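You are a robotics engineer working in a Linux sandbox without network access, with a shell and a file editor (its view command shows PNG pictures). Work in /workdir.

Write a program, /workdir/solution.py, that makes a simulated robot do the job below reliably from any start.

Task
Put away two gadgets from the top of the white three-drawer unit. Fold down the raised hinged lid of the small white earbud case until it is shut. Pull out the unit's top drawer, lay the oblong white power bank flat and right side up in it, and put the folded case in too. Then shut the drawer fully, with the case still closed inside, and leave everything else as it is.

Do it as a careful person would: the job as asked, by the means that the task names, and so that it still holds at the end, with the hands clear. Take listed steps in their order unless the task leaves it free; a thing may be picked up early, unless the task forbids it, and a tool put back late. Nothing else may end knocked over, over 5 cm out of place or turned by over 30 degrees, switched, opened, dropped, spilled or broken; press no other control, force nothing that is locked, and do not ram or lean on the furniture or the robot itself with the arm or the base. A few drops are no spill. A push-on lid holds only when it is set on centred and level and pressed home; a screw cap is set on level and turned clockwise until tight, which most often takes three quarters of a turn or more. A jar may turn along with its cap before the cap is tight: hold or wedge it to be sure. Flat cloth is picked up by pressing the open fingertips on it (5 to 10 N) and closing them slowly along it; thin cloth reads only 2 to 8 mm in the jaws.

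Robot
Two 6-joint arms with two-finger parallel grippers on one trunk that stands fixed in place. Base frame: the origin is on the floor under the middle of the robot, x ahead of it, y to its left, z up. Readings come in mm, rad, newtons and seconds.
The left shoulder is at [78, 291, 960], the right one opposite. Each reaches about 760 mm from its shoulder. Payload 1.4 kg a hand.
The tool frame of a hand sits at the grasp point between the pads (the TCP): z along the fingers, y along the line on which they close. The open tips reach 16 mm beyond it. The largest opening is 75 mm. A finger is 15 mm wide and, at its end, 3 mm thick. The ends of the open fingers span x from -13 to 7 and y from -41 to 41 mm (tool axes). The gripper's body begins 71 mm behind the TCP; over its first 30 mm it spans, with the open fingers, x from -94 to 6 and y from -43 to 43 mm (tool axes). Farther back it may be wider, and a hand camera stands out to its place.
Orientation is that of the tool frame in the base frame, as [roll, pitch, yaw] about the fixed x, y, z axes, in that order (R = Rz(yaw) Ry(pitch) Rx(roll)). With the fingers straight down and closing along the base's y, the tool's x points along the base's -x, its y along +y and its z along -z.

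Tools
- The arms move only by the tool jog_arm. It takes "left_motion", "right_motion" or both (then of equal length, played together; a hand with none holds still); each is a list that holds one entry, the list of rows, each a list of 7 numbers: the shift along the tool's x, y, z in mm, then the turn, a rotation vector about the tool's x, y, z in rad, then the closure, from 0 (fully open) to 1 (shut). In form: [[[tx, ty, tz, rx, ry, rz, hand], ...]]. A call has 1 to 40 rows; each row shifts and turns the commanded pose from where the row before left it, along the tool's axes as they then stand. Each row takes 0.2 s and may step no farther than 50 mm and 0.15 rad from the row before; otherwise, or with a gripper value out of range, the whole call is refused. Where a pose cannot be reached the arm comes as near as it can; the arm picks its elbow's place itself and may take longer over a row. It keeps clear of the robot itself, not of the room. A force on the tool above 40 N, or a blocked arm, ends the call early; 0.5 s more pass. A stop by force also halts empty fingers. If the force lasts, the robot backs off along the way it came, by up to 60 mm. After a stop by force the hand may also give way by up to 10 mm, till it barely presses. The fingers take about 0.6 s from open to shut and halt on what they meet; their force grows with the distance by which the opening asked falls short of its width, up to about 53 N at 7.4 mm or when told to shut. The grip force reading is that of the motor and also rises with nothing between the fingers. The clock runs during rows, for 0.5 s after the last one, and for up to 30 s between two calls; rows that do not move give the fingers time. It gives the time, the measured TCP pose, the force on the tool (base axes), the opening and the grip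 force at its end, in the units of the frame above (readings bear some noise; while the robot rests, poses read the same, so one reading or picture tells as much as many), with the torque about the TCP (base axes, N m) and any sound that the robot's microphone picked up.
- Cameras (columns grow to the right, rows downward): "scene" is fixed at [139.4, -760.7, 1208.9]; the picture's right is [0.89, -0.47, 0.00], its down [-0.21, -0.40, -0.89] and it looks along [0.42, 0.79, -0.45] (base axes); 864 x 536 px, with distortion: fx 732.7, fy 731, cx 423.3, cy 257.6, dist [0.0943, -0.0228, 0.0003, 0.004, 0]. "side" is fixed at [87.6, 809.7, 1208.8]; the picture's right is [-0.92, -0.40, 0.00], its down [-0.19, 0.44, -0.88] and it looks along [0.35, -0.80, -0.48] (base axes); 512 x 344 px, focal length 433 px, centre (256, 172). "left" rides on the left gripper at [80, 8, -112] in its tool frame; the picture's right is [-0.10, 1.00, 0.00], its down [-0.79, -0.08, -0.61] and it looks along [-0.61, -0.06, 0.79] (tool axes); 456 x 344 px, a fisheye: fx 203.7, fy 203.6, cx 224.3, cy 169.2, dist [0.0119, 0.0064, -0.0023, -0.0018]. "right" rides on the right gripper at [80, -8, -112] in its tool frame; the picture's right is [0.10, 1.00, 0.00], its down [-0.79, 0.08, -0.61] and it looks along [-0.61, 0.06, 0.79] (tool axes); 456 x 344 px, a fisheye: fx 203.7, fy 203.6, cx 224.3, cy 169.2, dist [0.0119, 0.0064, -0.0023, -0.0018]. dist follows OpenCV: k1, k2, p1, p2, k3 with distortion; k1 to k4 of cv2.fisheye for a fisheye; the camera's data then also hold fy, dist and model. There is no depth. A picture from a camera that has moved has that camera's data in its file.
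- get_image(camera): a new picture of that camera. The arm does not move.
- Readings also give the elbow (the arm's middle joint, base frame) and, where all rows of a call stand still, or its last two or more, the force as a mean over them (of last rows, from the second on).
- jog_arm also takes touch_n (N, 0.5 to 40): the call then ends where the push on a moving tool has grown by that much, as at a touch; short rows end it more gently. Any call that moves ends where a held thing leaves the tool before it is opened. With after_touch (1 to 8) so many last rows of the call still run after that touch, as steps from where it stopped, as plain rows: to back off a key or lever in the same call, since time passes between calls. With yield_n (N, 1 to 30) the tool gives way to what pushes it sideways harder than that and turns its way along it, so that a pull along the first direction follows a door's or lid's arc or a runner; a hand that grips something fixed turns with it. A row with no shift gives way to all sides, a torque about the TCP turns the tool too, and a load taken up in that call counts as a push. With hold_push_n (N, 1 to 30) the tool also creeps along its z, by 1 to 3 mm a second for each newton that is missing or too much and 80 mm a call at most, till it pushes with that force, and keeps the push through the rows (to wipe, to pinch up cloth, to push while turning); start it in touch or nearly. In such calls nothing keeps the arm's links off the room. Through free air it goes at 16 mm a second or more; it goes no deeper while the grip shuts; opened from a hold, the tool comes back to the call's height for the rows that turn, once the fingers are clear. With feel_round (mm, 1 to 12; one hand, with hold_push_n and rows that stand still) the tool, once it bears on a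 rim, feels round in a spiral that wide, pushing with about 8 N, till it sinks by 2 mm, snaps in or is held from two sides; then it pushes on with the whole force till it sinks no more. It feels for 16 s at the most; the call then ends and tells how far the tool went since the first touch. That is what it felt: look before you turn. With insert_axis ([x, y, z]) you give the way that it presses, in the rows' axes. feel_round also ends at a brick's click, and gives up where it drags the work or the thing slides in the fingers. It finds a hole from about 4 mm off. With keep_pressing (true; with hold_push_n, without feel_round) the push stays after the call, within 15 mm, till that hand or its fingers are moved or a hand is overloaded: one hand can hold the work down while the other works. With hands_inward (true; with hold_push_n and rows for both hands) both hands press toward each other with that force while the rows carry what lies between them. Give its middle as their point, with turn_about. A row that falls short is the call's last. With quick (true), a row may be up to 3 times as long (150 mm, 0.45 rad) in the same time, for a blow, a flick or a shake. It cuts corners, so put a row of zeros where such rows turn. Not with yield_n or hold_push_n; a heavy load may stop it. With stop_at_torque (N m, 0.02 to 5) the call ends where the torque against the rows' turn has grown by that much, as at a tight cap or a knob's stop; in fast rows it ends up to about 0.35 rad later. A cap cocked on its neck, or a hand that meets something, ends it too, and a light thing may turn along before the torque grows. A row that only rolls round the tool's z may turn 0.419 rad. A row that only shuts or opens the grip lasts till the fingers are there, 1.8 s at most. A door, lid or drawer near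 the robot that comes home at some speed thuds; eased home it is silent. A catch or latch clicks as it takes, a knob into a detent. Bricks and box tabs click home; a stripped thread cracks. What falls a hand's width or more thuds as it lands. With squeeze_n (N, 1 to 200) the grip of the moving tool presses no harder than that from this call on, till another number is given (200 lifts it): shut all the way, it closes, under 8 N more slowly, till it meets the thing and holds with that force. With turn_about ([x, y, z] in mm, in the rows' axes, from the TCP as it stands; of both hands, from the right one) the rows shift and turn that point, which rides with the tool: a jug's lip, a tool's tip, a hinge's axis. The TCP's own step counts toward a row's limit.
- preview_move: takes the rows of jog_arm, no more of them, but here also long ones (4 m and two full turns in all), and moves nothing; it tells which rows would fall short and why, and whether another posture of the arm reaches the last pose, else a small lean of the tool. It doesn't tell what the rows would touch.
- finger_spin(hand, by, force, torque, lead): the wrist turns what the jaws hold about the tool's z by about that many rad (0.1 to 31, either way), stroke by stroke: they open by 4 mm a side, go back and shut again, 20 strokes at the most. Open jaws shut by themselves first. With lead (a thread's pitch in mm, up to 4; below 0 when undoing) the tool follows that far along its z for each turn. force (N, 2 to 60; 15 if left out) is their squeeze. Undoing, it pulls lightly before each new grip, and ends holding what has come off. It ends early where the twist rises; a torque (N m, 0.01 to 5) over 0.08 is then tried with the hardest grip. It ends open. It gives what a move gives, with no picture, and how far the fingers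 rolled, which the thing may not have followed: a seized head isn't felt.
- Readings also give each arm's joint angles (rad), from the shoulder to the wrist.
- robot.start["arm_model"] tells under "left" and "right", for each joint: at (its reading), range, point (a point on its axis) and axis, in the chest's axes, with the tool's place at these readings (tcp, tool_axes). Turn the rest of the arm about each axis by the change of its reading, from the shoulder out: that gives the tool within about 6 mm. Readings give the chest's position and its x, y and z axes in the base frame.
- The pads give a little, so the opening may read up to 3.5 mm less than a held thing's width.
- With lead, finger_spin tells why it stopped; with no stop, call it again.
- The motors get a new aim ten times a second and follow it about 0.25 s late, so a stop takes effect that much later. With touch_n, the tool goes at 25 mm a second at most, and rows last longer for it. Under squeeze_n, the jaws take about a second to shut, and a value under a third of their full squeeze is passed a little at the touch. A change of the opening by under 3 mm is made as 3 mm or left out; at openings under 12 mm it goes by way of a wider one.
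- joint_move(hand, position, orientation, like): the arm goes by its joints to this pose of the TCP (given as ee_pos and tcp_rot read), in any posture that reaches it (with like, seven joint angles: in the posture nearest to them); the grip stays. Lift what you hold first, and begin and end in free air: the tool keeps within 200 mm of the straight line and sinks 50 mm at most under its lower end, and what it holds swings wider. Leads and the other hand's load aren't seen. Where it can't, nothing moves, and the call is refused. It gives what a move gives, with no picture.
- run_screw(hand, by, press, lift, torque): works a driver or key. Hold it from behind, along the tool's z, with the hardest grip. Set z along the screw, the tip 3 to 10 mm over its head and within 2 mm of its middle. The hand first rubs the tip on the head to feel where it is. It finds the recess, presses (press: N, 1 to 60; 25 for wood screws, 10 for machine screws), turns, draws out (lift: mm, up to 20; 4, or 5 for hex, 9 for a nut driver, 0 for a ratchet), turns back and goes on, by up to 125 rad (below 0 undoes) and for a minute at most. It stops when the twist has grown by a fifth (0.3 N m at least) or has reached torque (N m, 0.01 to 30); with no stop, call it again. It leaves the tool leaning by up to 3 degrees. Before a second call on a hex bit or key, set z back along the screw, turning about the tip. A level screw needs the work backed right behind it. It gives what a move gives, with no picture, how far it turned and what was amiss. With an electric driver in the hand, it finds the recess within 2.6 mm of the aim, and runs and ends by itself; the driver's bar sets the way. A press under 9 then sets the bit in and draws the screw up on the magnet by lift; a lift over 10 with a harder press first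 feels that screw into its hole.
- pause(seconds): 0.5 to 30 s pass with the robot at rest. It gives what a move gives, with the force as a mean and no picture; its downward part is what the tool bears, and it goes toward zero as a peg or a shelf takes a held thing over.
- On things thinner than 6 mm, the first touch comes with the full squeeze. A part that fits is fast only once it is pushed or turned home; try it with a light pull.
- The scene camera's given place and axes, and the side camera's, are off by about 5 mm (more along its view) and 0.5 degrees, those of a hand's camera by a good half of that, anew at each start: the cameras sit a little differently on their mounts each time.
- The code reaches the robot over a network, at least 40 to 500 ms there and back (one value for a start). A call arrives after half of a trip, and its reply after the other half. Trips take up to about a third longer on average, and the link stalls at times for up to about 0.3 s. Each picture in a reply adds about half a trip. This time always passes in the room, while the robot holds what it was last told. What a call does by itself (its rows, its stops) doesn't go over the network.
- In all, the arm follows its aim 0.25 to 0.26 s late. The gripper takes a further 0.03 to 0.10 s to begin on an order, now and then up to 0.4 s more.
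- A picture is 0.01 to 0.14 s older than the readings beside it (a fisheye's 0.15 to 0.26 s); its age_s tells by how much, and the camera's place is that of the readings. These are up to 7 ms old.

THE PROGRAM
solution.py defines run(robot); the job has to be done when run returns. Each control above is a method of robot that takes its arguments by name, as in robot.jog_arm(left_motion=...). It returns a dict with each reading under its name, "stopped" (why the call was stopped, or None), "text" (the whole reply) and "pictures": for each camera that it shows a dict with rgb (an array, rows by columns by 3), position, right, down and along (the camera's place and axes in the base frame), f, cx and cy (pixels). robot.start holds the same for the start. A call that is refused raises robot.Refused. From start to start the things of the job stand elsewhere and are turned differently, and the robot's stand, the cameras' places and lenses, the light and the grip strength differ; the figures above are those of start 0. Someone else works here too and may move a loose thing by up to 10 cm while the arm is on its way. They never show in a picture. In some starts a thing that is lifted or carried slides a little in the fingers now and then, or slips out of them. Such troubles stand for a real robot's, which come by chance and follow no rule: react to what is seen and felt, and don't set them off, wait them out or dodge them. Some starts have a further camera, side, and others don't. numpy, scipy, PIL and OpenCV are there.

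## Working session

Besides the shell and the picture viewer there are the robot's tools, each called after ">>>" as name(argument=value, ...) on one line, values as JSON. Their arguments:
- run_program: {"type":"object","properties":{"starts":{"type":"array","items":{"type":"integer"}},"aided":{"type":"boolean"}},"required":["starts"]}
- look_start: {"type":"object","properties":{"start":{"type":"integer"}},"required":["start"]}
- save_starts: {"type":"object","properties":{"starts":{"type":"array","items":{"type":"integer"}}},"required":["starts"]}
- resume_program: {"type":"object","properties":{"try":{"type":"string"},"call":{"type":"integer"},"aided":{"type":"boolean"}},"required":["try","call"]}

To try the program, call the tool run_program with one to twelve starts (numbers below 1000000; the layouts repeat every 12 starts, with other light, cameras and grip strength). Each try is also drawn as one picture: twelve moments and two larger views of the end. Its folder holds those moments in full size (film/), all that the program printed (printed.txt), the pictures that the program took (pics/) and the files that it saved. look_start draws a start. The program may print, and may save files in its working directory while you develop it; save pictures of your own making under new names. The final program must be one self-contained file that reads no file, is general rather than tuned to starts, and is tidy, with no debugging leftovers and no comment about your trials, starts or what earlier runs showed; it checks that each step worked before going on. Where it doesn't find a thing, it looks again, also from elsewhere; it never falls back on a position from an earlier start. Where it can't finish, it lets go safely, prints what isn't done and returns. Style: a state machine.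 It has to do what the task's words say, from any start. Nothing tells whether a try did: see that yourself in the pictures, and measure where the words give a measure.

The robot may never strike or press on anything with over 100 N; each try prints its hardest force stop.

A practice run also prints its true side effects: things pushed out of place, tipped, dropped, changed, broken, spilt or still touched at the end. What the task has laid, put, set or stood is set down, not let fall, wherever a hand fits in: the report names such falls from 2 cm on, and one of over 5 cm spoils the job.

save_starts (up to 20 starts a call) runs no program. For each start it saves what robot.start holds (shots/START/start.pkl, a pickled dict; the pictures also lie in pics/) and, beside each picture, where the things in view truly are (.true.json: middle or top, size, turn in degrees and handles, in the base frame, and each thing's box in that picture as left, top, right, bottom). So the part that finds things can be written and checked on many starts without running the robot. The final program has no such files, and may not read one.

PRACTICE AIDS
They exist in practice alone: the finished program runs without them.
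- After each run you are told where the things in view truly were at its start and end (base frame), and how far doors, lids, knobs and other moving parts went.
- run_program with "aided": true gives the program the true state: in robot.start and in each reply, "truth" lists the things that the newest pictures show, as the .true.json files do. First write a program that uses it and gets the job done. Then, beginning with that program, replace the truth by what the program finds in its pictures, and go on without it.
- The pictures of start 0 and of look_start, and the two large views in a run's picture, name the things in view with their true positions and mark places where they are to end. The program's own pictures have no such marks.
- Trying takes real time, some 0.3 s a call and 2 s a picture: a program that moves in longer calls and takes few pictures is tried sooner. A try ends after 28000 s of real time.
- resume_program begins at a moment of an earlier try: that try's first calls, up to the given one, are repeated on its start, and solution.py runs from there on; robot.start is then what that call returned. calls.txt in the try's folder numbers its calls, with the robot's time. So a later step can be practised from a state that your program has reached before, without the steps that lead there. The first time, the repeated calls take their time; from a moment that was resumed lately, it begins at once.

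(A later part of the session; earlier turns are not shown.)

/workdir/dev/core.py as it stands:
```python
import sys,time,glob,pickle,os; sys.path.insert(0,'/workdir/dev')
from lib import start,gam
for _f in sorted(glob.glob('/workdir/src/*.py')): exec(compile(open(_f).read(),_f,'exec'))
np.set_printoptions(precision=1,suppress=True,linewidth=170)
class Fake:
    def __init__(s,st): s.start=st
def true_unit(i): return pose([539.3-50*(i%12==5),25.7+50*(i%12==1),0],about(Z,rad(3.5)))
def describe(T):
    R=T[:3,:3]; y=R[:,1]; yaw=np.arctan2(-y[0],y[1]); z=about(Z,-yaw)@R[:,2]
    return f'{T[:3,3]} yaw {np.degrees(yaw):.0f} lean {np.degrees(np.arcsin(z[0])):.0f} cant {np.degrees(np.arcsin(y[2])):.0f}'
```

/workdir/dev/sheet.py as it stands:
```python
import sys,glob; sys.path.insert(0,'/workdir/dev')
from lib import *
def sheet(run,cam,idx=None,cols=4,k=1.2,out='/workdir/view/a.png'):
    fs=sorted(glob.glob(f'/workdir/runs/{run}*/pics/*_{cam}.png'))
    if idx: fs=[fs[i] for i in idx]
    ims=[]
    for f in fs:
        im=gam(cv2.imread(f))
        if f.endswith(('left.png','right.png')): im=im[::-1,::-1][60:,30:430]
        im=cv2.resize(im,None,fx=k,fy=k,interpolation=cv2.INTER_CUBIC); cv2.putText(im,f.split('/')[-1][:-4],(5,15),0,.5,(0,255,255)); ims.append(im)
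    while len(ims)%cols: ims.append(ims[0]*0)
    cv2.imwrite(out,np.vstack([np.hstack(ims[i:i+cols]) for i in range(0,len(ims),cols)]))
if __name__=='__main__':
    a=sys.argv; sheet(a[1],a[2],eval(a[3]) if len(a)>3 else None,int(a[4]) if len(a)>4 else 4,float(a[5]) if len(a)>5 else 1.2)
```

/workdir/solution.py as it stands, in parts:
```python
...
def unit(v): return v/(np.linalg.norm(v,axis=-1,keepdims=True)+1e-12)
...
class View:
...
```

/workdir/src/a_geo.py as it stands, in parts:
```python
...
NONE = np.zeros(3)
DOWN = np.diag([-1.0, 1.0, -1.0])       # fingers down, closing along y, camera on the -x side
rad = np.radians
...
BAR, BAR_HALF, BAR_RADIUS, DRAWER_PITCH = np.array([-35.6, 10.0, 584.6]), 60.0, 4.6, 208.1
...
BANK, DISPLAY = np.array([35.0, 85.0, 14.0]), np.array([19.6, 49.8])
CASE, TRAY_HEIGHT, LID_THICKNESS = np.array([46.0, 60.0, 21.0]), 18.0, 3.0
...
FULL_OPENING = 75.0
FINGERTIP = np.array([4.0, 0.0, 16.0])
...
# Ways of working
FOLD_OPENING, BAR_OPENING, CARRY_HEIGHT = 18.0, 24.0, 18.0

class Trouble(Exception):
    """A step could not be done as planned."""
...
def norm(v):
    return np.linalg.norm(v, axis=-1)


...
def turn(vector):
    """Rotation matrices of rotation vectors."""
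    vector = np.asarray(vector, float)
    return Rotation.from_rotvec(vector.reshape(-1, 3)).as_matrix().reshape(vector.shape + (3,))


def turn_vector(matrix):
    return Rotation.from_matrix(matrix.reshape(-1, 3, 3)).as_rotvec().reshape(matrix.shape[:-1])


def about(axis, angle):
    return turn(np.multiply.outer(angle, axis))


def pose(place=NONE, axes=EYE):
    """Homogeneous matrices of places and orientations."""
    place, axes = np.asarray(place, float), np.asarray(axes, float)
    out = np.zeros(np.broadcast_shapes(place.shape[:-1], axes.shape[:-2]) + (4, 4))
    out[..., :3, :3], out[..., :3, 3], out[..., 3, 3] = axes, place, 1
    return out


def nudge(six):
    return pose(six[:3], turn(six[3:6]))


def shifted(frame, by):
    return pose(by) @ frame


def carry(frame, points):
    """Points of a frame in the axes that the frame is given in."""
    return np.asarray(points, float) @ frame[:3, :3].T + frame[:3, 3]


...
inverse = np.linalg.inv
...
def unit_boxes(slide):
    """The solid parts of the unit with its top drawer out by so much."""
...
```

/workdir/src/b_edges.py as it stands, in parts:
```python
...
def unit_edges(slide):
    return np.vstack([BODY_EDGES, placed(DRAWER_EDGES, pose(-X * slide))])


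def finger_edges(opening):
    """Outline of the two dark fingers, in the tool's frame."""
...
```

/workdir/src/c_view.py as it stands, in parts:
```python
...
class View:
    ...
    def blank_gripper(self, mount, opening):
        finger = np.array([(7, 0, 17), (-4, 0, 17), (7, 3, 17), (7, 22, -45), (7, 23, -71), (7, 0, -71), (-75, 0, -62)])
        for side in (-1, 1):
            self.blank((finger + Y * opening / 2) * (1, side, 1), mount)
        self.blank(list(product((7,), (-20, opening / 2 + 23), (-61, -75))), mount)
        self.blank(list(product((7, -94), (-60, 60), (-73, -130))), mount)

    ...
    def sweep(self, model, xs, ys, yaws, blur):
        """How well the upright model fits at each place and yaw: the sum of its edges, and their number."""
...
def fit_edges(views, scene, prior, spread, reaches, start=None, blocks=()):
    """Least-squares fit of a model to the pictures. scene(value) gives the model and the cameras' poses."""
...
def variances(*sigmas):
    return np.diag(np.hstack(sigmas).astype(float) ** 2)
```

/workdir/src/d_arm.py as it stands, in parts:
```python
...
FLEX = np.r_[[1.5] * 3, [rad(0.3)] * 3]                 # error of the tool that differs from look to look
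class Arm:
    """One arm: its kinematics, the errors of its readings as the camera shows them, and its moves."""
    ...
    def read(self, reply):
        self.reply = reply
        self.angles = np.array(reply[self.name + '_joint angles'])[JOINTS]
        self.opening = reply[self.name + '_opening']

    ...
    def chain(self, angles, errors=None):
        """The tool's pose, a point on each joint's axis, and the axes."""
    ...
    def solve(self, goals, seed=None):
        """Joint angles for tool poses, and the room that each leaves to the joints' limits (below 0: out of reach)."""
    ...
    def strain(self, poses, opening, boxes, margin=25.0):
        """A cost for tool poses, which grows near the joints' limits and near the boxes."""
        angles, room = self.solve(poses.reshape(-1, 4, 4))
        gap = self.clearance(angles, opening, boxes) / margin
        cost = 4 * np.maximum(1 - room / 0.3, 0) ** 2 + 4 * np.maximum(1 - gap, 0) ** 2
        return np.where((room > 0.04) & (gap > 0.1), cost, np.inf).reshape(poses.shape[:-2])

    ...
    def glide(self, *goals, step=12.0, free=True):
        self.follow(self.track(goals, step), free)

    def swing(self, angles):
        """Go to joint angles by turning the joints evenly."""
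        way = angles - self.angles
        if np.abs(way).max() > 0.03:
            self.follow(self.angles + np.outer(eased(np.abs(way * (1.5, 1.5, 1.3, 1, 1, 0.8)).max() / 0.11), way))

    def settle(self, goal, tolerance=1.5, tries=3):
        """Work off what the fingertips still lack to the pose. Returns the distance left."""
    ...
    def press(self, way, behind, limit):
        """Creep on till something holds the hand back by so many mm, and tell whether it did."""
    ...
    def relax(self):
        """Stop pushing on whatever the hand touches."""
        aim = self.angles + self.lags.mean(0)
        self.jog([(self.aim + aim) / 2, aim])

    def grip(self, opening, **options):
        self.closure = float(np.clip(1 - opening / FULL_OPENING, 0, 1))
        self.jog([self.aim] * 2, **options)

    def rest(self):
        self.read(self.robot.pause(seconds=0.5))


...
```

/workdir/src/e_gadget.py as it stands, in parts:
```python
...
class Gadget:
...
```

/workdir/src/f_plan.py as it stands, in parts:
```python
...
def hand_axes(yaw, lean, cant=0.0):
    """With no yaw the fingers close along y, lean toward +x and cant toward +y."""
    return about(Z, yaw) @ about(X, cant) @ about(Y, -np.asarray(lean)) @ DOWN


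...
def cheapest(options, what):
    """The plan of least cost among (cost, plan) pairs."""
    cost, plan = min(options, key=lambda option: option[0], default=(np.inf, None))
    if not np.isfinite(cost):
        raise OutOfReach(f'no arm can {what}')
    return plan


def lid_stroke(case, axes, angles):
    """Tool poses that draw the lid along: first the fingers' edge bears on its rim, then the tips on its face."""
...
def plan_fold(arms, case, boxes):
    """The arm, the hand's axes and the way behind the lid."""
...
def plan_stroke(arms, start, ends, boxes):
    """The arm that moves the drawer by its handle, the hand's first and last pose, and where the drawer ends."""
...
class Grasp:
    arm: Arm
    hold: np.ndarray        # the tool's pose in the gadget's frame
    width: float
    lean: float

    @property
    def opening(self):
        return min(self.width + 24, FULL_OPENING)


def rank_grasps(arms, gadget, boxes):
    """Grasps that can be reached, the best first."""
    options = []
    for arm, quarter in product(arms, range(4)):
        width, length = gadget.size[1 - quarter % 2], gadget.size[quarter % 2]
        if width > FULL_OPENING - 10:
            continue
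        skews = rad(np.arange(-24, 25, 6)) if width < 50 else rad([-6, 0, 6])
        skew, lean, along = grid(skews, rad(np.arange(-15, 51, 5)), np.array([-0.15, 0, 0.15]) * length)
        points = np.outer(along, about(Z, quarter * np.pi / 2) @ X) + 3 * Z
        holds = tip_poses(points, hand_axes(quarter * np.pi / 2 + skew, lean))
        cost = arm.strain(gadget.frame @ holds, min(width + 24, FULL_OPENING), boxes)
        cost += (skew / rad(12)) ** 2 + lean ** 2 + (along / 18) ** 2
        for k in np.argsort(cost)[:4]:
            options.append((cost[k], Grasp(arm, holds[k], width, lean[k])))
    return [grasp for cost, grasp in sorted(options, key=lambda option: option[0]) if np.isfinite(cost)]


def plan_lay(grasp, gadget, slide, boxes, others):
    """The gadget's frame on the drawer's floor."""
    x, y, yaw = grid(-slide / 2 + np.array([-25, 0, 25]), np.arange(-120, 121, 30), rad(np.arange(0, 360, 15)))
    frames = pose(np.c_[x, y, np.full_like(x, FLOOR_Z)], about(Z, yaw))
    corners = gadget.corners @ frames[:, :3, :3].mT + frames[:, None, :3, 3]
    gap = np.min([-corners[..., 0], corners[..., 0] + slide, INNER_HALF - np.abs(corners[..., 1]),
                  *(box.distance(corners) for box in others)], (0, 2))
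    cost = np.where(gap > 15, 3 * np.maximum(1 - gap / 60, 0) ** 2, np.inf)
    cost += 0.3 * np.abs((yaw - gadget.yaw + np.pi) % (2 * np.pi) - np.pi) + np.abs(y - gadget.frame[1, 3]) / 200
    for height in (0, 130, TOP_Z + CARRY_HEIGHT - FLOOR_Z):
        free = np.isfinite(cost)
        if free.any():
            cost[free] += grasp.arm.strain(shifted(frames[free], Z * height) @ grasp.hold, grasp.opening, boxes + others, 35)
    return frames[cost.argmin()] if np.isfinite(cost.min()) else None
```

```bash
cd /workdir; python3 - <<'E'
p='src/d_arm.py'; s=open(p).read()
s=s.replace("(gap > 0.1)","(gap > 0.3)")
open(p,'w').write(s)
p='src/f_plan.py'; s=open(p).read()
s=s.replace('''    width: float
    lean: float
''','''    width: float
''')
s=s.replace('''    """Grasps that can be reached, the best first."""''','''    """The best grasps that can be reached, each with its cost."""''')
s=s.replace('''        for k in np.argsort(cost)[:4]:
            options.append((cost[k], Grasp(arm, holds[k], width, lean[k])))
    return [grasp for cost, grasp in sorted(options, key=lambda option: option[0]) if np.isfinite(cost)]
''','''        options += [(cost[k], Grasp(arm, holds[k], width)) for k in np.argsort(cost)[:4] if np.isfinite(cost[k])]
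    return sorted(options, key=lambda option: option[0])[:8]
''')
s=s.replace('''    """The gadget's frame on the drawer's floor."""''','''    """The cost and the gadget's frame at the best place on the drawer's floor."""''')
s=s.replace('''    return frames[cost.argmin()] if np.isfinite(cost.min()) else None
''','''    return cost.min(), frames[cost.argmin()]


def plan_stow(arms, gadget, slide, others):
    """A grasp of the gadget, and the place in the drawer to which that grasp can take it."""
    options, boxes = [], unit_boxes(slide)
    for cost, grasp in rank_grasps(arms, gadget, boxes + others):
        more, frame = plan_lay(grasp, gadget, slide, boxes, others)
        options.append((cost + 0.5 * more, (grasp, frame)))
    return cheapest(options, f'take the {gadget.name} to the drawer')
''')
open(p,'w').write(s)
E
cat > src/g_eyes.py <<'E'


# ---------------------------------------------------------------- looking

class Eyes:
    """The cameras, and what they have shown of the unit."""

    def __init__(self, robot, arms):
        self.robot, self.arms = robot, arms
        self.slide, self.slide_doubt = 0.0, 15.0
        self.fixed = {}                         # pose of each fixed camera in the unit's frame

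    def picture(self, camera):
        return View(self.robot.get_image(camera=camera)['pictures'][camera])

    def find_unit(self, views):
        """Place the robot and the fixed cameras in the unit's frame."""
        xs, ys, yaws = np.arange(320, 761, 8.0), np.arange(-344, 345, 8.0), rad(np.arange(-39, 40, 3))
        model = unit_edges(6)
        model = model[np.abs(model[:, ALONG] @ Z) < 0.5][::2]
        best = None
        for view in views.values():
            total, count = view.sweep(model, xs, ys, yaws, view.lens['f'] / 300)
            k, i, j = np.unravel_index((total / (count + 30)).argmax(), total.shape)

            def scene(value):
                base = inverse(pose((*value[:2], 0), about(Z, value[2])))
                return unit_edges(value[3]), [base @ v.pose @ nudge(value[4 + 6 * n:]) for n, v in enumerate(views.values())]

            fit = fit_edges(list(views.values()), scene, np.r_[xs[i], ys[j], yaws[k], 6, np.zeros(6 * len(views))],
                            variances(15, 15, rad(3), 10, *[[5] * 3, [rad(0.4)] * 3] * len(views)),
                            (12, 10, 8, 6, 4, 3, 2, 2), blocks=unit_boxes(6))
            if best is None or fit.share > best[0].share:
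                best = fit, scene(fit.value)[1]
        fit, cameras = best
        if fit.share < 0.4 or fit.count < 60:
            raise Trouble('the drawer unit was not found')
        self.slide, self.slide_doubt, self.fixed = fit.value[3], 2.0, dict(zip(views, cameras))
        for arm in self.arms:
            arm.base = inverse(pose((*fit.value[:2], 0), about(Z, fit.value[2])))

    def look_fixed(self):
        views = []
        for name, camera in self.fixed.items():
            views.append(self.picture(name))
            views[-1].pose = camera
        return views

    def look(self, arm, held=None):
        """A picture from the hand. The unit's edges in it tell where the hand and the drawer truly are."""
        arm.rest()
        view = self.picture(arm.name)
        if arm.closure == 0:
            self.fit_mount(arm, view)
        view.blank_gripper(arm.mount, arm.opening)

        def scene(value):
            return unit_edges(value[15]), [arm.chain(arm.angles, value[:15])[0] @ arm.mount]

        moved = np.inf if arm.last_look is None else np.abs(arm.angles - arm.last_look).sum()
        kept = np.r_[np.ones(9), np.full(6, np.exp(-moved / 0.5))]
        prior, spread = np.r_[kept * arm.errors, self.slide], variances(np.zeros(15), self.slide_doubt)
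        spread[:15, :15] = arm.spread * np.outer(kept, kept) + variances(np.zeros(9), np.sqrt(1.02 - kept[9:] ** 2) * FLEX)
        start, blocks = prior.copy(), unit_boxes(self.slide) + ([held] if held else [])
        reaches = (7, 6, 4, 3, 2, 2)
        if arm.last_look is None:
            view.pose = scene(prior)[1][0]
            flex = arm.mount @ pose(NONE, turn(view.aim(unit_edges(self.slide), blocks))) @ inverse(arm.mount)
            start[9:15], reaches = np.r_[flex[:3, 3], turn_vector(flex[:3, :3])], (10, 9, 8, *reaches)
        fit = fit_edges([view], scene, prior, spread, reaches, start, blocks)
        view.fit = fit
        if fit.share > 0.4 and fit.count > 25:
            arm.errors, arm.spread, arm.last_look = fit.value[:15], fit.spread[:15, :15], arm.angles
            self.slide, self.slide_doubt = fit.value[15], max(np.sqrt(fit.spread[15, 15]), 1.0)
        elif arm.last_look is None:
            raise Trouble(f'the {arm.name} hand does not see the unit')
        view.pose = arm.pose @ arm.mount
        return view

    @staticmethod
    def fit_mount(arm, view):
        """Learn from the open fingers how the camera sits on the hand."""
        model = finger_edges(FULL_OPENING)
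        fit = fit_edges([view], lambda value: (model, [arm.given_mount @ nudge(value)]), *arm.mount_errors, (7, 5, 3, 2))
        if fit.share > 0.4:
            arm.mount_errors = fit.value, fit.spread
E
cat > src/h_job.py <<'E'


# ---------------------------------------------------------------- the job

class Job:
    def __init__(self, robot):
        self.robot = robot
        self.arms = [Arm(robot, name) for name in ('left', 'right')]
        self.eyes = Eyes(robot, self.arms)
        self.bank, self.case = Gadget('power bank', BANK), Gadget('earbud case', CASE, lid=rad(100))
        self.busy = None

    def others(self, gadget=None):
        return [other.box for other in (self.bank, self.case) if other is not gadget and other.frame is not None]

    # getting about

    def rise(self, arm):
        here = arm.pose
        if here[2, 3] < SAFE_Z - 10:
            arm.glide(shifted(here, Z * (SAFE_Z - here[2, 3])), step=25)

    def park(self, arm):
        self.rise(arm)
        goal = arm.base @ pose(carry(inverse(arm.base), carry(arm.base, arm.points[1])) + (215, 0, -35), DOWN)
        arm.swing(arm.solve(goal[None], arm.angles)[0][0])

    def engage(self, arm):
        """Make room for this arm, and let it learn where it is."""
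        if self.busy is not arm:
            self.park(self.arms[arm is self.arms[0]])
            self.busy = arm
        if arm.last_look is None:
            self.overview(arm)

    def travel(self, arm, goal):
        """Go to a pose from above."""
        self.engage(arm)
        here = arm.pose
        if norm(goal[:3, 3] - here[:3, 3]) > 60 or norm(turn_vector(here[:3, :3].T @ goal[:3, :3])) > 0.4:
            self.rise(arm)
            above = shifted(goal, Z * max(SAFE_Z - goal[2, 3], 0))
            arm.swing(arm.solve(above[None])[0][0])
        arm.glide(goal, step=25)

    def overview(self, arm):
        self.rise(arm)
        goal = pose((-120, 60 * arm.side, 860), hand_axes(-0.25 * arm.side, rad(12)))
        arm.swing(arm.solve(goal[None])[0][0])
        return self.eyes.look(arm)

    # steps

    def fold(self):
        case = self.case
        arm, axes = plan_fold(self.arms, case, unit_boxes(self.eyes.slide) + self.others(case))
        self.engage(arm)
        arm.grip(FULL_OPENING)

        def behind():
            return shifted(lid_stroke(case, axes, [case.lid])[0], 9 * case.frame[:3, 0] + 8 * Z)

        self.travel(arm, shifted(behind(), (-25, 0, 45)))
        self.find(case, [self.eyes.look(arm)])
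        arm.grip(FOLD_OPENING)
        arm.glide(shifted(behind(), Z * 22))
        self.find(case, [self.eyes.look(arm)])
        arm.settle(shifted(behind(), Z * 22))
        arm.glide(behind(), step=6)
        self.mark('behind', arm, behind())
        arm.glide(*lid_stroke(case, axes, np.linspace(case.lid, 0, 11)), step=6, free=False)
        self.mark('folded', arm, lid_stroke(case, axes, [0])[0])
        arm.press(-Z, 3, 12)
        self.mark('pressed', arm, lid_stroke(case, axes, [0])[0])
        arm.glide(shifted(arm.pose, Z * 35), step=10, free=False)
        arm.grip(FULL_OPENING)
        self.find(case, [self.eyes.look(arm)])

    def move_drawer(self, ends):
        eyes = self.eyes
        start = eyes.slide
        arm, first, last, end = plan_stroke(self.arms, start, ends, [])
        self.engage(arm)
        arm.grip(FULL_OPENING)
        self.travel(arm, first @ pose(-Z * 80))
        eyes.look(arm)
        arm.grip(BAR_OPENING)

        def at_bar(back):
            return shifted(first, X * (start - eyes.slide - 1.5)) @ pose(-Z * back)

        arm.glide(at_bar(32))
        eyes.look(arm)
        arm.settle(at_bar(32))
        self.mark('over bar', arm, at_bar(32))
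        arm.glide(at_bar(0), step=6)
        arm.settle(at_bar(0), 2.5, 2)
        self.mark('at bar', arm, at_bar(0))
        arm.grip(0, squeeze_n=20)
        eyes.look(arm)
        before = arm.pose
        arm.glide(last, step=9, free=False)
        self.mark('moved', arm, last)
        if end == 0:
            arm.press(X, 14, 60)
        else:
            arm.settle(last, 8, 2)
        self.mark('settled', arm, last)
        arm.relax()
        eyes.slide, eyes.slide_doubt = eyes.slide + before[0, 3] - arm.pose[0, 3], 8.0
        arm.grip(BAR_OPENING)
        self.mark('let go', arm, last)
        arm.glide(arm.pose @ pose(-Z * 60), step=10, free=False)
        arm.grip(FULL_OPENING)
        eyes.look(arm)

    def stow(self, gadget):
        eyes = self.eyes
        grasp, place = plan_stow(self.arms, gadget, eyes.slide, self.others(gadget))
        arm = grasp.arm
        self.engage(arm)
        arm.grip(FULL_OPENING)
        self.travel(arm, shifted(gadget.frame @ grasp.hold, Z * 70))
        self.find(gadget, [eyes.look(arm)])
        arm.grip(grasp.opening)
        arm.glide(shifted(gadget.frame @ grasp.hold, Z * 28))
        self.find(gadget, [eyes.look(arm)])
        arm.settle(shifted(gadget.frame @ grasp.hold, Z * 28))
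        arm.glide(gadget.frame @ grasp.hold, step=6)
        arm.settle(gadget.frame @ grasp.hold, 2, 2)
        self.mark('at gadget', arm, gadget.frame @ grasp.hold)
        eyes.look(arm)
        arm.grip(0, squeeze_n=30)
        self.mark('gripped', arm, gadget.frame @ grasp.hold)
        lifted = shifted(arm.pose, Z * CARRY_HEIGHT)
        arm.glide(lifted, step=6, free=False)
        eyes.look(arm)
        goal = place @ grasp.hold
        above = shifted(goal, Z * (lifted[2, 3] - goal[2, 3]))
        arm.glide(above, step=15)
        self.mark('above', arm, above)
        eyes.look(arm)
        arm.glide(shifted(goal, Z * 25), step=15)
        eyes.look(arm)
        arm.glide(goal, step=5, free=False)
        self.mark('down', arm, goal)
        arm.press(-Z, 6, 30)
        self.mark('pressed', arm, goal)
        arm.relax()
        arm.grip(grasp.opening)
        self.mark('released', arm, goal)
        gadget.frame = place
        arm.glide(shifted(arm.pose, Z * 50), step=10, free=False)
        arm.grip(FULL_OPENING)
        self.find(gadget, [eyes.look(arm)])
        self.rise(arm)
        self.find(gadget, [eyes.look(arm)])

    def run(self):
        pictures = self.robot.start['pictures']
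        self.eyes.find_unit({name: View(pictures[name]) for name in ('scene', 'side') if name in pictures})
        self.find(self.bank, []), self.find(self.case, [])
        self.fold()
        self.move_drawer([230, 220, 210, 200, 190, 180])
        self.overview(self.busy)
        self.eyes.look_fixed()
        self.stow(self.bank)
        self.stow(self.case)
        self.overview(self.busy)
        self.eyes.look_fixed()
        self.move_drawer([0])
        self.overview(self.busy)
        self.park(self.busy)


def run(robot):
    Job(robot).run()
E
sed -i 's/^FOLD_OPENING, BAR_OPENING, CARRY_HEIGHT = 18.0, 24.0, 18.0/FOLD_OPENING, BAR_OPENING, CARRY_HEIGHT, SAFE_Z = 18.0, 24.0, 18.0, 800.0/' src/a_geo.py
cat > dev/aided_tail.py <<'E'


# ================= DEV HARNESS
import pickle, time, traceback
np.set_printoptions(precision=1,suppress=True,linewidth=200)
class Rec:
    def __init__(s,r): s.r=r; s.start=r.start; s.Refused=r.Refused; s.log=[]; s.T={}; s.upd(r.start); s.t=0
    def upd(s,r):
        for o in r.get('truth',[]):
            if 'top' not in o: s.T[o['name']]=o
    def __getattr__(s,n):
        def f(**k):
            r=getattr(s.r,n)(**k); s.upd(r); s.t=r.get('t',s.t); s.log.append((n,k,r))
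            if r.get('heard') or r.get('stopped'): print('   !!',len(s.log),s.t,r.get('heard'),r.get('stopped'))
            return r
        return f
VIEWS=[]
_look=Eyes.look
def look(self,arm,*a,**k):
    before=arm.pose; t=time.process_time(); v=_look(self,arm,*a,**k); d=inverse(before)@arm.pose; f=v.fit
    print(f' look#{len(self.robot.log)} {arm.name} share {f.share:.2f} n {f.count} d',arm.pose[:3,3]-before[:3,3],np.degrees(turn_vector(d[:3,:3])),f'slide {self.slide:.1f} true',self.robot.T.get('white unit top drawer',{}).get('now'),'mount',arm.mount_errors[0][:3],f'{time.process_time()-t:.1f}s')
    VIEWS.append(dict(call=len(self.robot.log),cam=arm.name,pose=v.pose,lens=v.lens,slide=self.slide,mount=arm.mount,opening=arm.opening,truth=dict(self.robot.T)))
    return v
Eyes.look=look
_lf=Eyes.look_fixed
def look_fixed(self):
    vs=_lf(self)
    for n,v in zip(self.fixed,vs): VIEWS.append(dict(call=len(self.robot.log),cam=n,pose=v.pose,lens=v.lens,slide=self.slide,truth=dict(self.robot.T)))
    return vs
Eyes.look_fixed=look_fixed
def mark(self,tag,arm,goal):
    d=inverse(goal)@arm.pose; r=arm.reply
    print(f'{tag} #{len(self.robot.log)} t={r["t"]} miss',carry(arm.pose,FINGERTIP)-carry(goal,FINGERTIP),np.degrees(turn_vector(d[:3,:3])),'F',r[arm.name+'_force'],'op',arm.opening,r[arm.name+'_gripper_force'],'lag',(arm.aim-arm.angles)*1000)
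Job.mark=mark
def find(self,g,views):
    T=self.robot.T; h=T['white unit top drawer']; R=about(Z,rad(3.5))
    if not hasattr(self,'U'):
        self.U=pose(np.array(h['handles'][0])-R@(BAR-X*h['now']),R); self.U[2,3]=0
    o=T['white power bank' if g is self.bank else 'earbud case']
    g.frame=inverse(self.U)@pose([*o['centre'][:2],o['foot_top_z'][0]],about(Z,rad(o['yaw']+90)))
    if g is self.case: g.lid=rad(T['earbud case lid']['now'])
    print('   truth',g.name,g.frame[:3,3],round(np.degrees(g.yaw)),o['tilt'],round(np.degrees(g.lid)))
Job.find=find
def run(robot):
    r=Rec(robot); j=Job(r)
    try: j.run()
    except Exception: traceback.print_exc(file=__import__('sys').stdout)
    finally:
        for n,k,x in r.log: x.pop('pictures',None)
        pickle.dump(dict(start=robot.start,log=r.log,views=VIEWS,U=getattr(j,'U',None)),open('log.pkl','wb'))
E
cat > dev/build.sh <<'E'
#!/bin/bash
cd /workdir; cat src/*.py > solution.py; [ -n "$1" ] && cat dev/$1.py >> solution.py; python3 -c "import ast;ast.parse(open('solution.py').read())"; wc -l solution.py
E
chmod +x dev/build.sh; dev/build.sh aided_tail
cat > dev/t_look.py <<'E'
exec(open('/workdir/dev/core.py').read())
for i in (0,1,2,3,5,7):
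    st=start(i); r=Fake(st); r.pause=lambda **k:st; r.get_image=lambda camera:st
    arms=[Arm(r,n) for n in('left','right')]; e=Eyes(r,arms); t=time.time()
    e.find_unit({n:View(st['pictures'][n]) for n in('scene','side')}); print(i,inverse(arms[0].base)[:3,3],round(e.slide,1),round(time.time()-t,1))
    for a in arms:
        t=time.time(); b=a.pose
        try: v=e.look(a)
        except Trouble as x: print(x); continue
        print('  ',a.name,round(v.fit.share,2),v.fit.count,a.pose[:3,3]-b[:3,3],np.degrees(a.errors[:6]),a.errors[6:12],a.mount_errors[0][:3],np.degrees(a.mount_errors[0][3:]),round(e.slide,1),round(time.time()-t,1))
E
python3 dev/t_look.py
```

```text
1052 solution.py
0 [536.1  23.2   0. ] 12.2 0.7
   left 0.73 188 [  2.7 -16.8  -1.5] [ 0.1 -0.6 -0.5 -2.5 -1.2  1.8] [-5.9 -5.9 -4.7  0.1 -0.1  0.1] [ 2.  -0.7 -1.2] [ 0.   0.  -0.1] 10.6 0.2
   right 0.72 165 [  7.9 -17.4  -2.7] [-1.1  1.6  0.7  2.8 -1.2  0.1] [16.8 -7.9  4.3 -0.2 -0.1 -0.1] [ 2.1 -0.7 -3.5] [0.1 0.1 0. ] 10.8 0.2
1 [536.9  73.7   0. ] 12.2 0.7
   left 0.82 167 [-0.3 -1.7  2.7] [ 0.6  0.1 -0.2  0.7  2.1 -1.2] [ 0.6 -6.1  2.3 -0.  -0.1 -0. ] [1.6 1.2 1.9] [-0.   0.1  0.1] 11.7 0.2
   right 0.68 213 [-5.3 13.4  3.9] [ 0.7 -0.6 -0.2 -0.4  0.7  0.7] [-7.3  9.7  0.4  0.1  0.1 -0. ] [0. 0. 0.] [0. 0. 0.] 11.2 0.2
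2 [541.6  23.    0. ] 12.4 0.7
   left 0.68 180 [ 13.7 -15.3  -6.2] [ 0.2  0.6 -0.6 -2.5  1.4  1.2] [ 1.2 -9.5 -3.7 -0.  -0.1  0. ] [-1.1  3.2 -0.6] [-0. -0.  0.] 10.2 0.2
   right 0.72 163 [ 6.1  0.5 -1.8] [ 0.6 -0.4 -0.3 -2.1 -0.5 -3.8] [-0.1 -5.7 -4.   0.  -0.1  0. ] [ 1.7 -0.4  2.3] [-0.1  0.1 -0. ] 10.6 0.2
3 [540.1  19.5   0. ] 12.0 0.7
   left 0.78 177 [  7.7 -13.8  -6.3] [ 0.3  0.7 -0.3 -1.7  0.3  0.5] [ 1.  -8.2 -3.1 -0.  -0.1  0. ] [-0.1  1.5  3.7] [-0.   0.2  0.3] 11.4 0.2
   right 0.76 221 [ 1.4 -3.3 -0.7] [-1.1 -0.3  0.1 -0.6 -1.9  3. ] [-1.7 -5.4 -2.1  0.  -0.1  0. ] [0.  0.3 2. ] [-0.1  0.   0. ] 10.7 0.2
5 [486.1  30.3   0. ] 11.9 0.7
   left 0.8 206 [-2.4  6.4  5.2] [-0.2 -0.3 -0.1  0.9  0.6  0.2] [-0.3  2.4  2.9  0.   0.  -0. ] [ 1.7  1.4 -2.3] [-0.1 -0.1 -0.3] 11.3 0.2
   right 0.72 218 [-0.4  2.   0.1] [ 0.2  0.4 -0.1  0.9  1.5  0.6] [ 2.1  5.8  1.6 -0.   0.1 -0. ] [1.9 0.  1.8] [-0.   0.1 -0.1] 11.2 0.2
7 [545.3  21.2   0. ] 12.2 0.7
   left 0.8 173 [  8.5 -15.   -2. ] [ 0.7 -0.2 -0.8 -2.7  2.8  0.2] [-5.8 -9.1 -3.7  0.1 -0.1  0. ] [-1.7 -0.6 -1.8] [ 0.  -0.1  0. ] 11.6 0.2
   right 0.79 196 [ 9.7 -6.5  0.1] [-0.2  0.4 -0.3  0.3  2.1  0.1] [ 6.1 -0.2  1.8 -0.1  0.  -0. ] [-1.4 -2.5 -1. ] [ 0.1 -0.1 -0. ] 11.6 0.2
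```

>>> run_program(starts=[0], aided=true)

```text
start 0: the program ran to its end; ended at 104 s after 68 calls; force stops 0; side effects: power bank is still touched; picture: runs/005_start0/film.png
truly, at the start (base frame, mm): earbud case lid middle [619.0, -40.0, 741.0], turned to 100.0 degrees (shut 0.0, open 100.0); white unit top drawer middle [625.0, 31.0, 531.0], slid to 12.0 (shut 0.0, open 240.0); white power bank middle [600.0, 80.0, 707.0], turned -90.0 degrees; white unit top drawer top [688.0, 35.0, 464.0], turned -86.0 degrees; earbud case middle [590.0, -40.0, 709.0], turned -90.0 degrees; microphone arm lower link middle [671.0, -210.0, 990.0], turned to -0.0 degrees (shut -10.0, open 25.0)
truly, at the end (base frame, mm): earbud case lid middle [591.0, -39.0, 721.0], turned to -0.0 degrees (shut 0.0, open 100.0); white unit top drawer middle [416.0, 19.0, 531.0], slid to 222.1 (shut 0.0, open 240.0); white power bank middle [603.0, 79.0, 707.0], turned -92.0 degrees; white unit top drawer top [478.0, 22.0, 464.0], turned -86.0 degrees; earbud case middle [591.0, -39.0, 709.0], turned -90.0 degrees; headset cable middle [768.0, 83.0, 705.0]; white gaming headset middle [735.0, -98.0, 783.0], turned -90.0 degrees; microphone arm swivel middle [665.0, -209.0, 788.0], turned to 0.0 degrees (shut -50.0, open 35.0); microphone cable middle [362.0, -268.0, 1264.0]; microphone cable to the interface middle [772.0, -243.0, 758.0]; microphone arm lower link middle [671.0, -210.0, 990.0], turned to -0.0 degrees (shut -10.0, open 25.0); white unit middle drawer middle [637.0, 32.0, 323.0], slid to 0.0 (shut 0.0, open 240.0); audio interface dim key middle [772.0, -307.0, 788.0], slid to -0.0 (shut 0.0, open 2.0)
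truly, parts that move: earbud case lid turns from 0 (shut) to 100 (open) degrees: 100 at the start, -0 to 100 on the way, -0 at the end; white unit top drawer slides from 0 (shut) to 240 (open) mm: 12 at the start, 12 to 222.1 on the way, 222.1 at the end; microphone arm lower link turns from -10 (shut) to 25 (open) degrees: -0 at the start, -0 to -0 on the way, -0 at the end; microphone arm swivel turns from -50 (shut) to 35 (open) degrees: 0 at the start, 0 to 0 on the way, 0 at the end; audio interface dim key slides from 0 (shut) to 2 (open) mm: -0 at the start, -0 to -0 on the way, -0 at the end; audio interface low cut key slides from 0 (shut) to 2 (open) mm: -0 at the start, -0 to -0 on the way, -0 at the end; audio interface mute key slides from 0 (shut) to 2 (open) mm: -0 at the start, -0 to -0 on the way, -0 at the end; audio interface phantom key slides from 0 (shut) to 2 (open) mm: -0 at the start, -0 to -0 on the way, -0 at the end
-1.7] slide 12.1 true 12.0 mount [ 2.  -0.6 -1.8] 0.3s
 look#31 left share 0.60 n 153 d [-2.1  6.1 -1.4] [0.3 0.1 0.1] slide 12.5 true 12.0 mount [ 2.1 -0.5 -2. ] 0.1s
 look#35 left share 0.66 n 131 d [ 0.1 -0.1 -1.1] [0.2 0.  0.2] slide 12.3 true 12.0 mount [ 2.1 -0.5 -2. ] 0.0s
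over bar #38 t=57.9 miss [ 4.7 -3.8  3.8] [-0.5 -0.5  0. ] F [4.4, -6.5, -4.4] op 24.3 0.0 lag [ -0.7 -11.2  10.   -6.9  -6.4  -0. ]
at bar #39 t=60.4 miss [-0.1 -0.2  0.9] [ 0.3 -0.   0.3] F [-5.8, 4.0, 3.5] op 24.3 0.1 lag [-3.5 14.5 -6.  -2.5 -3.5 -2.7]
 look#42 left share 0.68 n 116 d [-0.1  2.1  0.5] [-0.  -0.1  0. ] slide 12.4 true 12.3 mount [ 2.1 -0.5 -2. ] 0.0s
moved #43 t=69.8 miss [13.3  2.3  3.4] [-2.9  0.6 -0.7] F [3.8, 1.5, -3.8] op 9.4 33.0 lag [ 17.6 -14.7  16.4   4.2 -57.2  10.2]
settled #44 t=70.8 miss [1.3 2.5 2.4] [-1.1  0.5 -0.3] F [3.3, 2.6, -1.9] op 9.4 32.9 lag [ 15.1 -10.1   6.6   7.4 -78.5   2.7]
let go #46 t=73.0 miss [3.4 2.5 2.9] [-1.6  0.5 -0.3] F [0.5, 1.1, 1.6] op 24.4 0.0 lag [ 2.2  1.1  1.1  1.2 -6.7  1.8]
 look#50 left share 0.80 n 84 d [ 1.3 -0.9 -2.1] [-0.1  0.5 -0.4] slide 225.4 true 222.1 mount [ 2.1 -0.5 -2.4] 0.1s
 look#54 left share 0.76 n 77 d [-1.9 -2.2  1.9] [ 0.2 -0.3  0.4] slide 223.3 true 222.1 mount [ 2.2 -0.6 -2.5] 0.1s
 look#61 left share 0.47 n 79 d [-0.6 -0.4 -5.1] [ 0.7  0.6 -0.9] slide 223.2 true 222.1 mount [ 2.3 -0.6 -2.6] 0.0s
   truth power bank [ 64.1  50.3 700. ] -4 0 0
 look#65 left share 0.65 n 68 d [-0.6  0.2  5.9] [-1.4 -0.5  0.8] slide 223.6 true 222.1 mount [ 2.3 -0.6 -2.6] 0.0s
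   truth power bank [ 68.  49. 700.] -6 0 0
   !! 68 104.2 None stopped in row 4 (left hand): the arm was blocked (hand on something outside); the commanded pose is now the measured one
Traceback (most recent call last):
  File "solution.py", line 1048, in run
    try: j.run()
         ~~~~~^^
  File "solution.py", line 992, in run
    self.stow(self.bank)
    ~~~~~~~~~^^^^^^^^^^^
  File "solution.py", line 953, in stow
    arm.settle(shifted(gadget.frame @ grasp.hold, Z * 28))
    ~~~~~~~~~~^^^^^^^^^^^^^^^^^^^^^^^^^^^^^^^^^^^^^^^^^^^^
  File "solution.py", line 551, in settle
    self.jog([(self.aim + aim) / 2, aim])
    ~~~~~~~~^^^^^^^^^^^^^^^^^^^^^^^^^^^^^
  File "solution.py", line 498, in jog
    raise Trouble(f'the {self.name} arm was stopped: {self.reply["stopped"]}')
<run_path>.Trouble: the left arm was stopped: stopped in row 4 (left hand): the arm was blocked (hand on something outside); the commanded pose is now the measured one
```

```bash
cd /workdir; cat runs/005_start0/printed.txt | head -40; cat runs/005_start0/calls.txt | tail -22 | cut -c1-200; python3 dev/sheet.py 005 left "[4,5,6,7,8]" 3 1.5
```

```text
   truth power bank [ 64.1  50.3 700. ] -4 0 0
   truth earbud case [ 46.8 -68.9 700. ] -4 0 100
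   !! 1 3.3 thud None
 look#4 right share 0.71 n 199 d [ -4.3 -16.1  -2.6] [0.5 5.2 1.2] slide 11.5 true 12.0 mount [ 2.2 -1.1 -3.4] 0.3s
 look#9 right share 0.70 n 46 d [-0.6  0.5 -1.2] [-0.1  0.1 -0.2] slide 11.5 true 12.0 mount [ 2.2 -0.9 -3.7] 0.0s
   truth earbud case [ 46.8 -68.9 700. ] -4 0 100
 look#13 right share 0.50 n 67 d [-0.3  0.7  0. ] [-0.1 -0.  -0. ] slide 11.5 true 12.0 mount [ 2.2 -0.9 -3.7] 0.0s
   truth earbud case [ 46.8 -68.9 700. ] -4 0 100
behind #15 t=21.3 miss [-1.   2.   0.8] [-0.1  0.1  0.1] F [0.9, 0.4, 1.3] op 17.6 0.1 lag [  0.4  11.7  11.2 -12.2   5.4   0.1]
   !! 16 25.1 thud None
folded #16 t=25.1 miss [3.2 0.1 3.5] [-0.  -0.6  0.3] F [-3.4, -2.9, 4.3] op 17.6 0.5 lag [ 4.  14.8 11.9 -3.2  1.9  2.9]
pressed #17 t=26.1 miss [4.5 1.7 3.9] [-0.2 -1.1  0.4] F [-1.8, -1.5, 3.6] op 17.6 0.3 lag [ 2.  23.3 10.  -0.9 -0.1  2.9]
 look#21 right share 0.65 n 95 d [ 0.6 -1.  -1.4] [ 0.3  0.1 -0.1] slide 12.1 true 12.0 mount [ 2.2 -0.8 -3.9] 0.0s
   truth earbud case [ 47.8 -68.  700. ] -4 0 0
 look#26 left share 0.77 n 239 d [-7.6 -8.2  4.6] [ 2.3 -3.1 -1.7] slide 12.1 true 12.0 mount [ 2.  -0.6 -1.8] 0.3s
 look#31 left share 0.60 n 153 d [-2.1  6.1 -1.4] [0.3 0.1 0.1] slide 12.5 true 12.0 mount [ 2.1 -0.5 -2. ] 0.1s
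 look#35 left share 0.66 n 131 d [ 0.1 -0.1 -1.1] [0.2 0.  0.2] slide 12.3 true 12.0 mount [ 2.1 -0.5 -2. ] 0.0s
over bar #38 t=57.9 miss [ 4.7 -3.8  3.8] [-0.5 -0.5  0. ] F [4.4, -6.5, -4.4] op 24.3 0.0 lag [ -0.7 -11.2  10.   -6.9  -6.4  -0. ]
at bar #39 t=60.4 miss [-0.1 -0.2  0.9] [ 0.3 -0.   0.3] F [-5.8, 4.0, 3.5] op 24.3 0.1 lag [-3.5 14.5 -6.  -2.5 -3.5 -2.7]
 look#42 left share 0.68 n 116 d [-0.1  2.1  0.5] [-0.  -0.1  0. ] slide 12.4 true 12.3 mount [ 2.1 -0.5 -2. ] 0.0s
moved #43 t=69.8 miss [13.3  2.3  3.4] [-2.9  0.6 -0.7] F [3.8, 1.5, -3.8] op 9.4 33.0 lag [ 17.6 -14.7  16.4   4.2 -57.2  10.2]
settled #44 t=70.8 miss [1.3 2.5 2.4] [-1.1  0.5 -0.3] F [3.3, 2.6, -1.9] op 9.4 32.9 lag [ 15.1 -10.1   6.6   7.4 -78.5   2.7]
let go #46 t=73.0 miss [3.4 2.5 2.9] [-1.6  0.5 -0.3] F [0.5, 1.1, 1.6] op 24.4 0.0 lag [ 2.2  1.1  1.1  1.2 -6.7  1.8]
 look#50 left share 0.80 n 84 d [ 1.3 -0.9 -2.1] [-0.1  0.5 -0.4] slide 225.4 true 222.1 mount [ 2.1 -0.5 -2.4] 0.1s
 look#54 left share 0.76 n 77 d [-1.9 -2.2  1.9] [ 0.2 -0.3  0.4] slide 223.3 true 222.1 mount [ 2.2 -0.6 -2.5] 0.1s
 look#61 left share 0.47 n 79 d [-0.6 -0.4 -5.1] [ 0.7  0.6 -0.9] slide 223.2 true 222.1 mount [ 2.3 -0.6 -2.6] 0.0s
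   truth power bank [ 64.1  50.3 700. ] -4 0 0
 look#65 left share 0.65 n 68 d [-0.6  0.2  5.9] [-1.4 -0.5  0.8] slide 223.6 true 222.1 mount [ 2.3 -0.6 -2.6] 0.0s
   truth power bank [ 68.  49. 700.] -6 0 0
   !! 68 104.2 None stopped in row 4 (left hand): the arm was blocked (hand on something outside); the commanded pose is now the measured one
Traceback (most recent call last):
  File "solution.py", line 1048, in run
    try: j.run()
         ~~~~~^^
  File "solution.py", line 992, in run
    self.stow(self.bank)
    ~~~~~~~~~^^^^^^^^^^^
  File "solution.py", line 953, in stow
    arm.settle(shifted(gadget.frame @ grasp.hold, Z * 28))
    ~~~~~~~~~~^^^^^^^^^^^^^^^^^^^^^^^^^^^^^^^^^^^^^^^^^^^^
47 75.5 s jog_arm
48 76.9 s jog_arm
49 78.0 s pause
50 78.1 s get_image
51 80.7 s jog_arm
52 84.9 s jog_arm
53 86.0 s pause
54 86.1 s get_image
55 86.3 s get_image
56 86.5 s get_image
57 88.2 s jog_arm
58 92.0 s jog_arm
59 93.5 s jog_arm
60 94.6 s pause
61 94.7 s get_image
62 96.6 s jog_arm
63 98.6 s jog_arm
64 99.8 s pause
65 99.9 s get_image
66 101.0 s jog_arm
67 102.5 s jog_arm
68 104.2 s jog_arm
```

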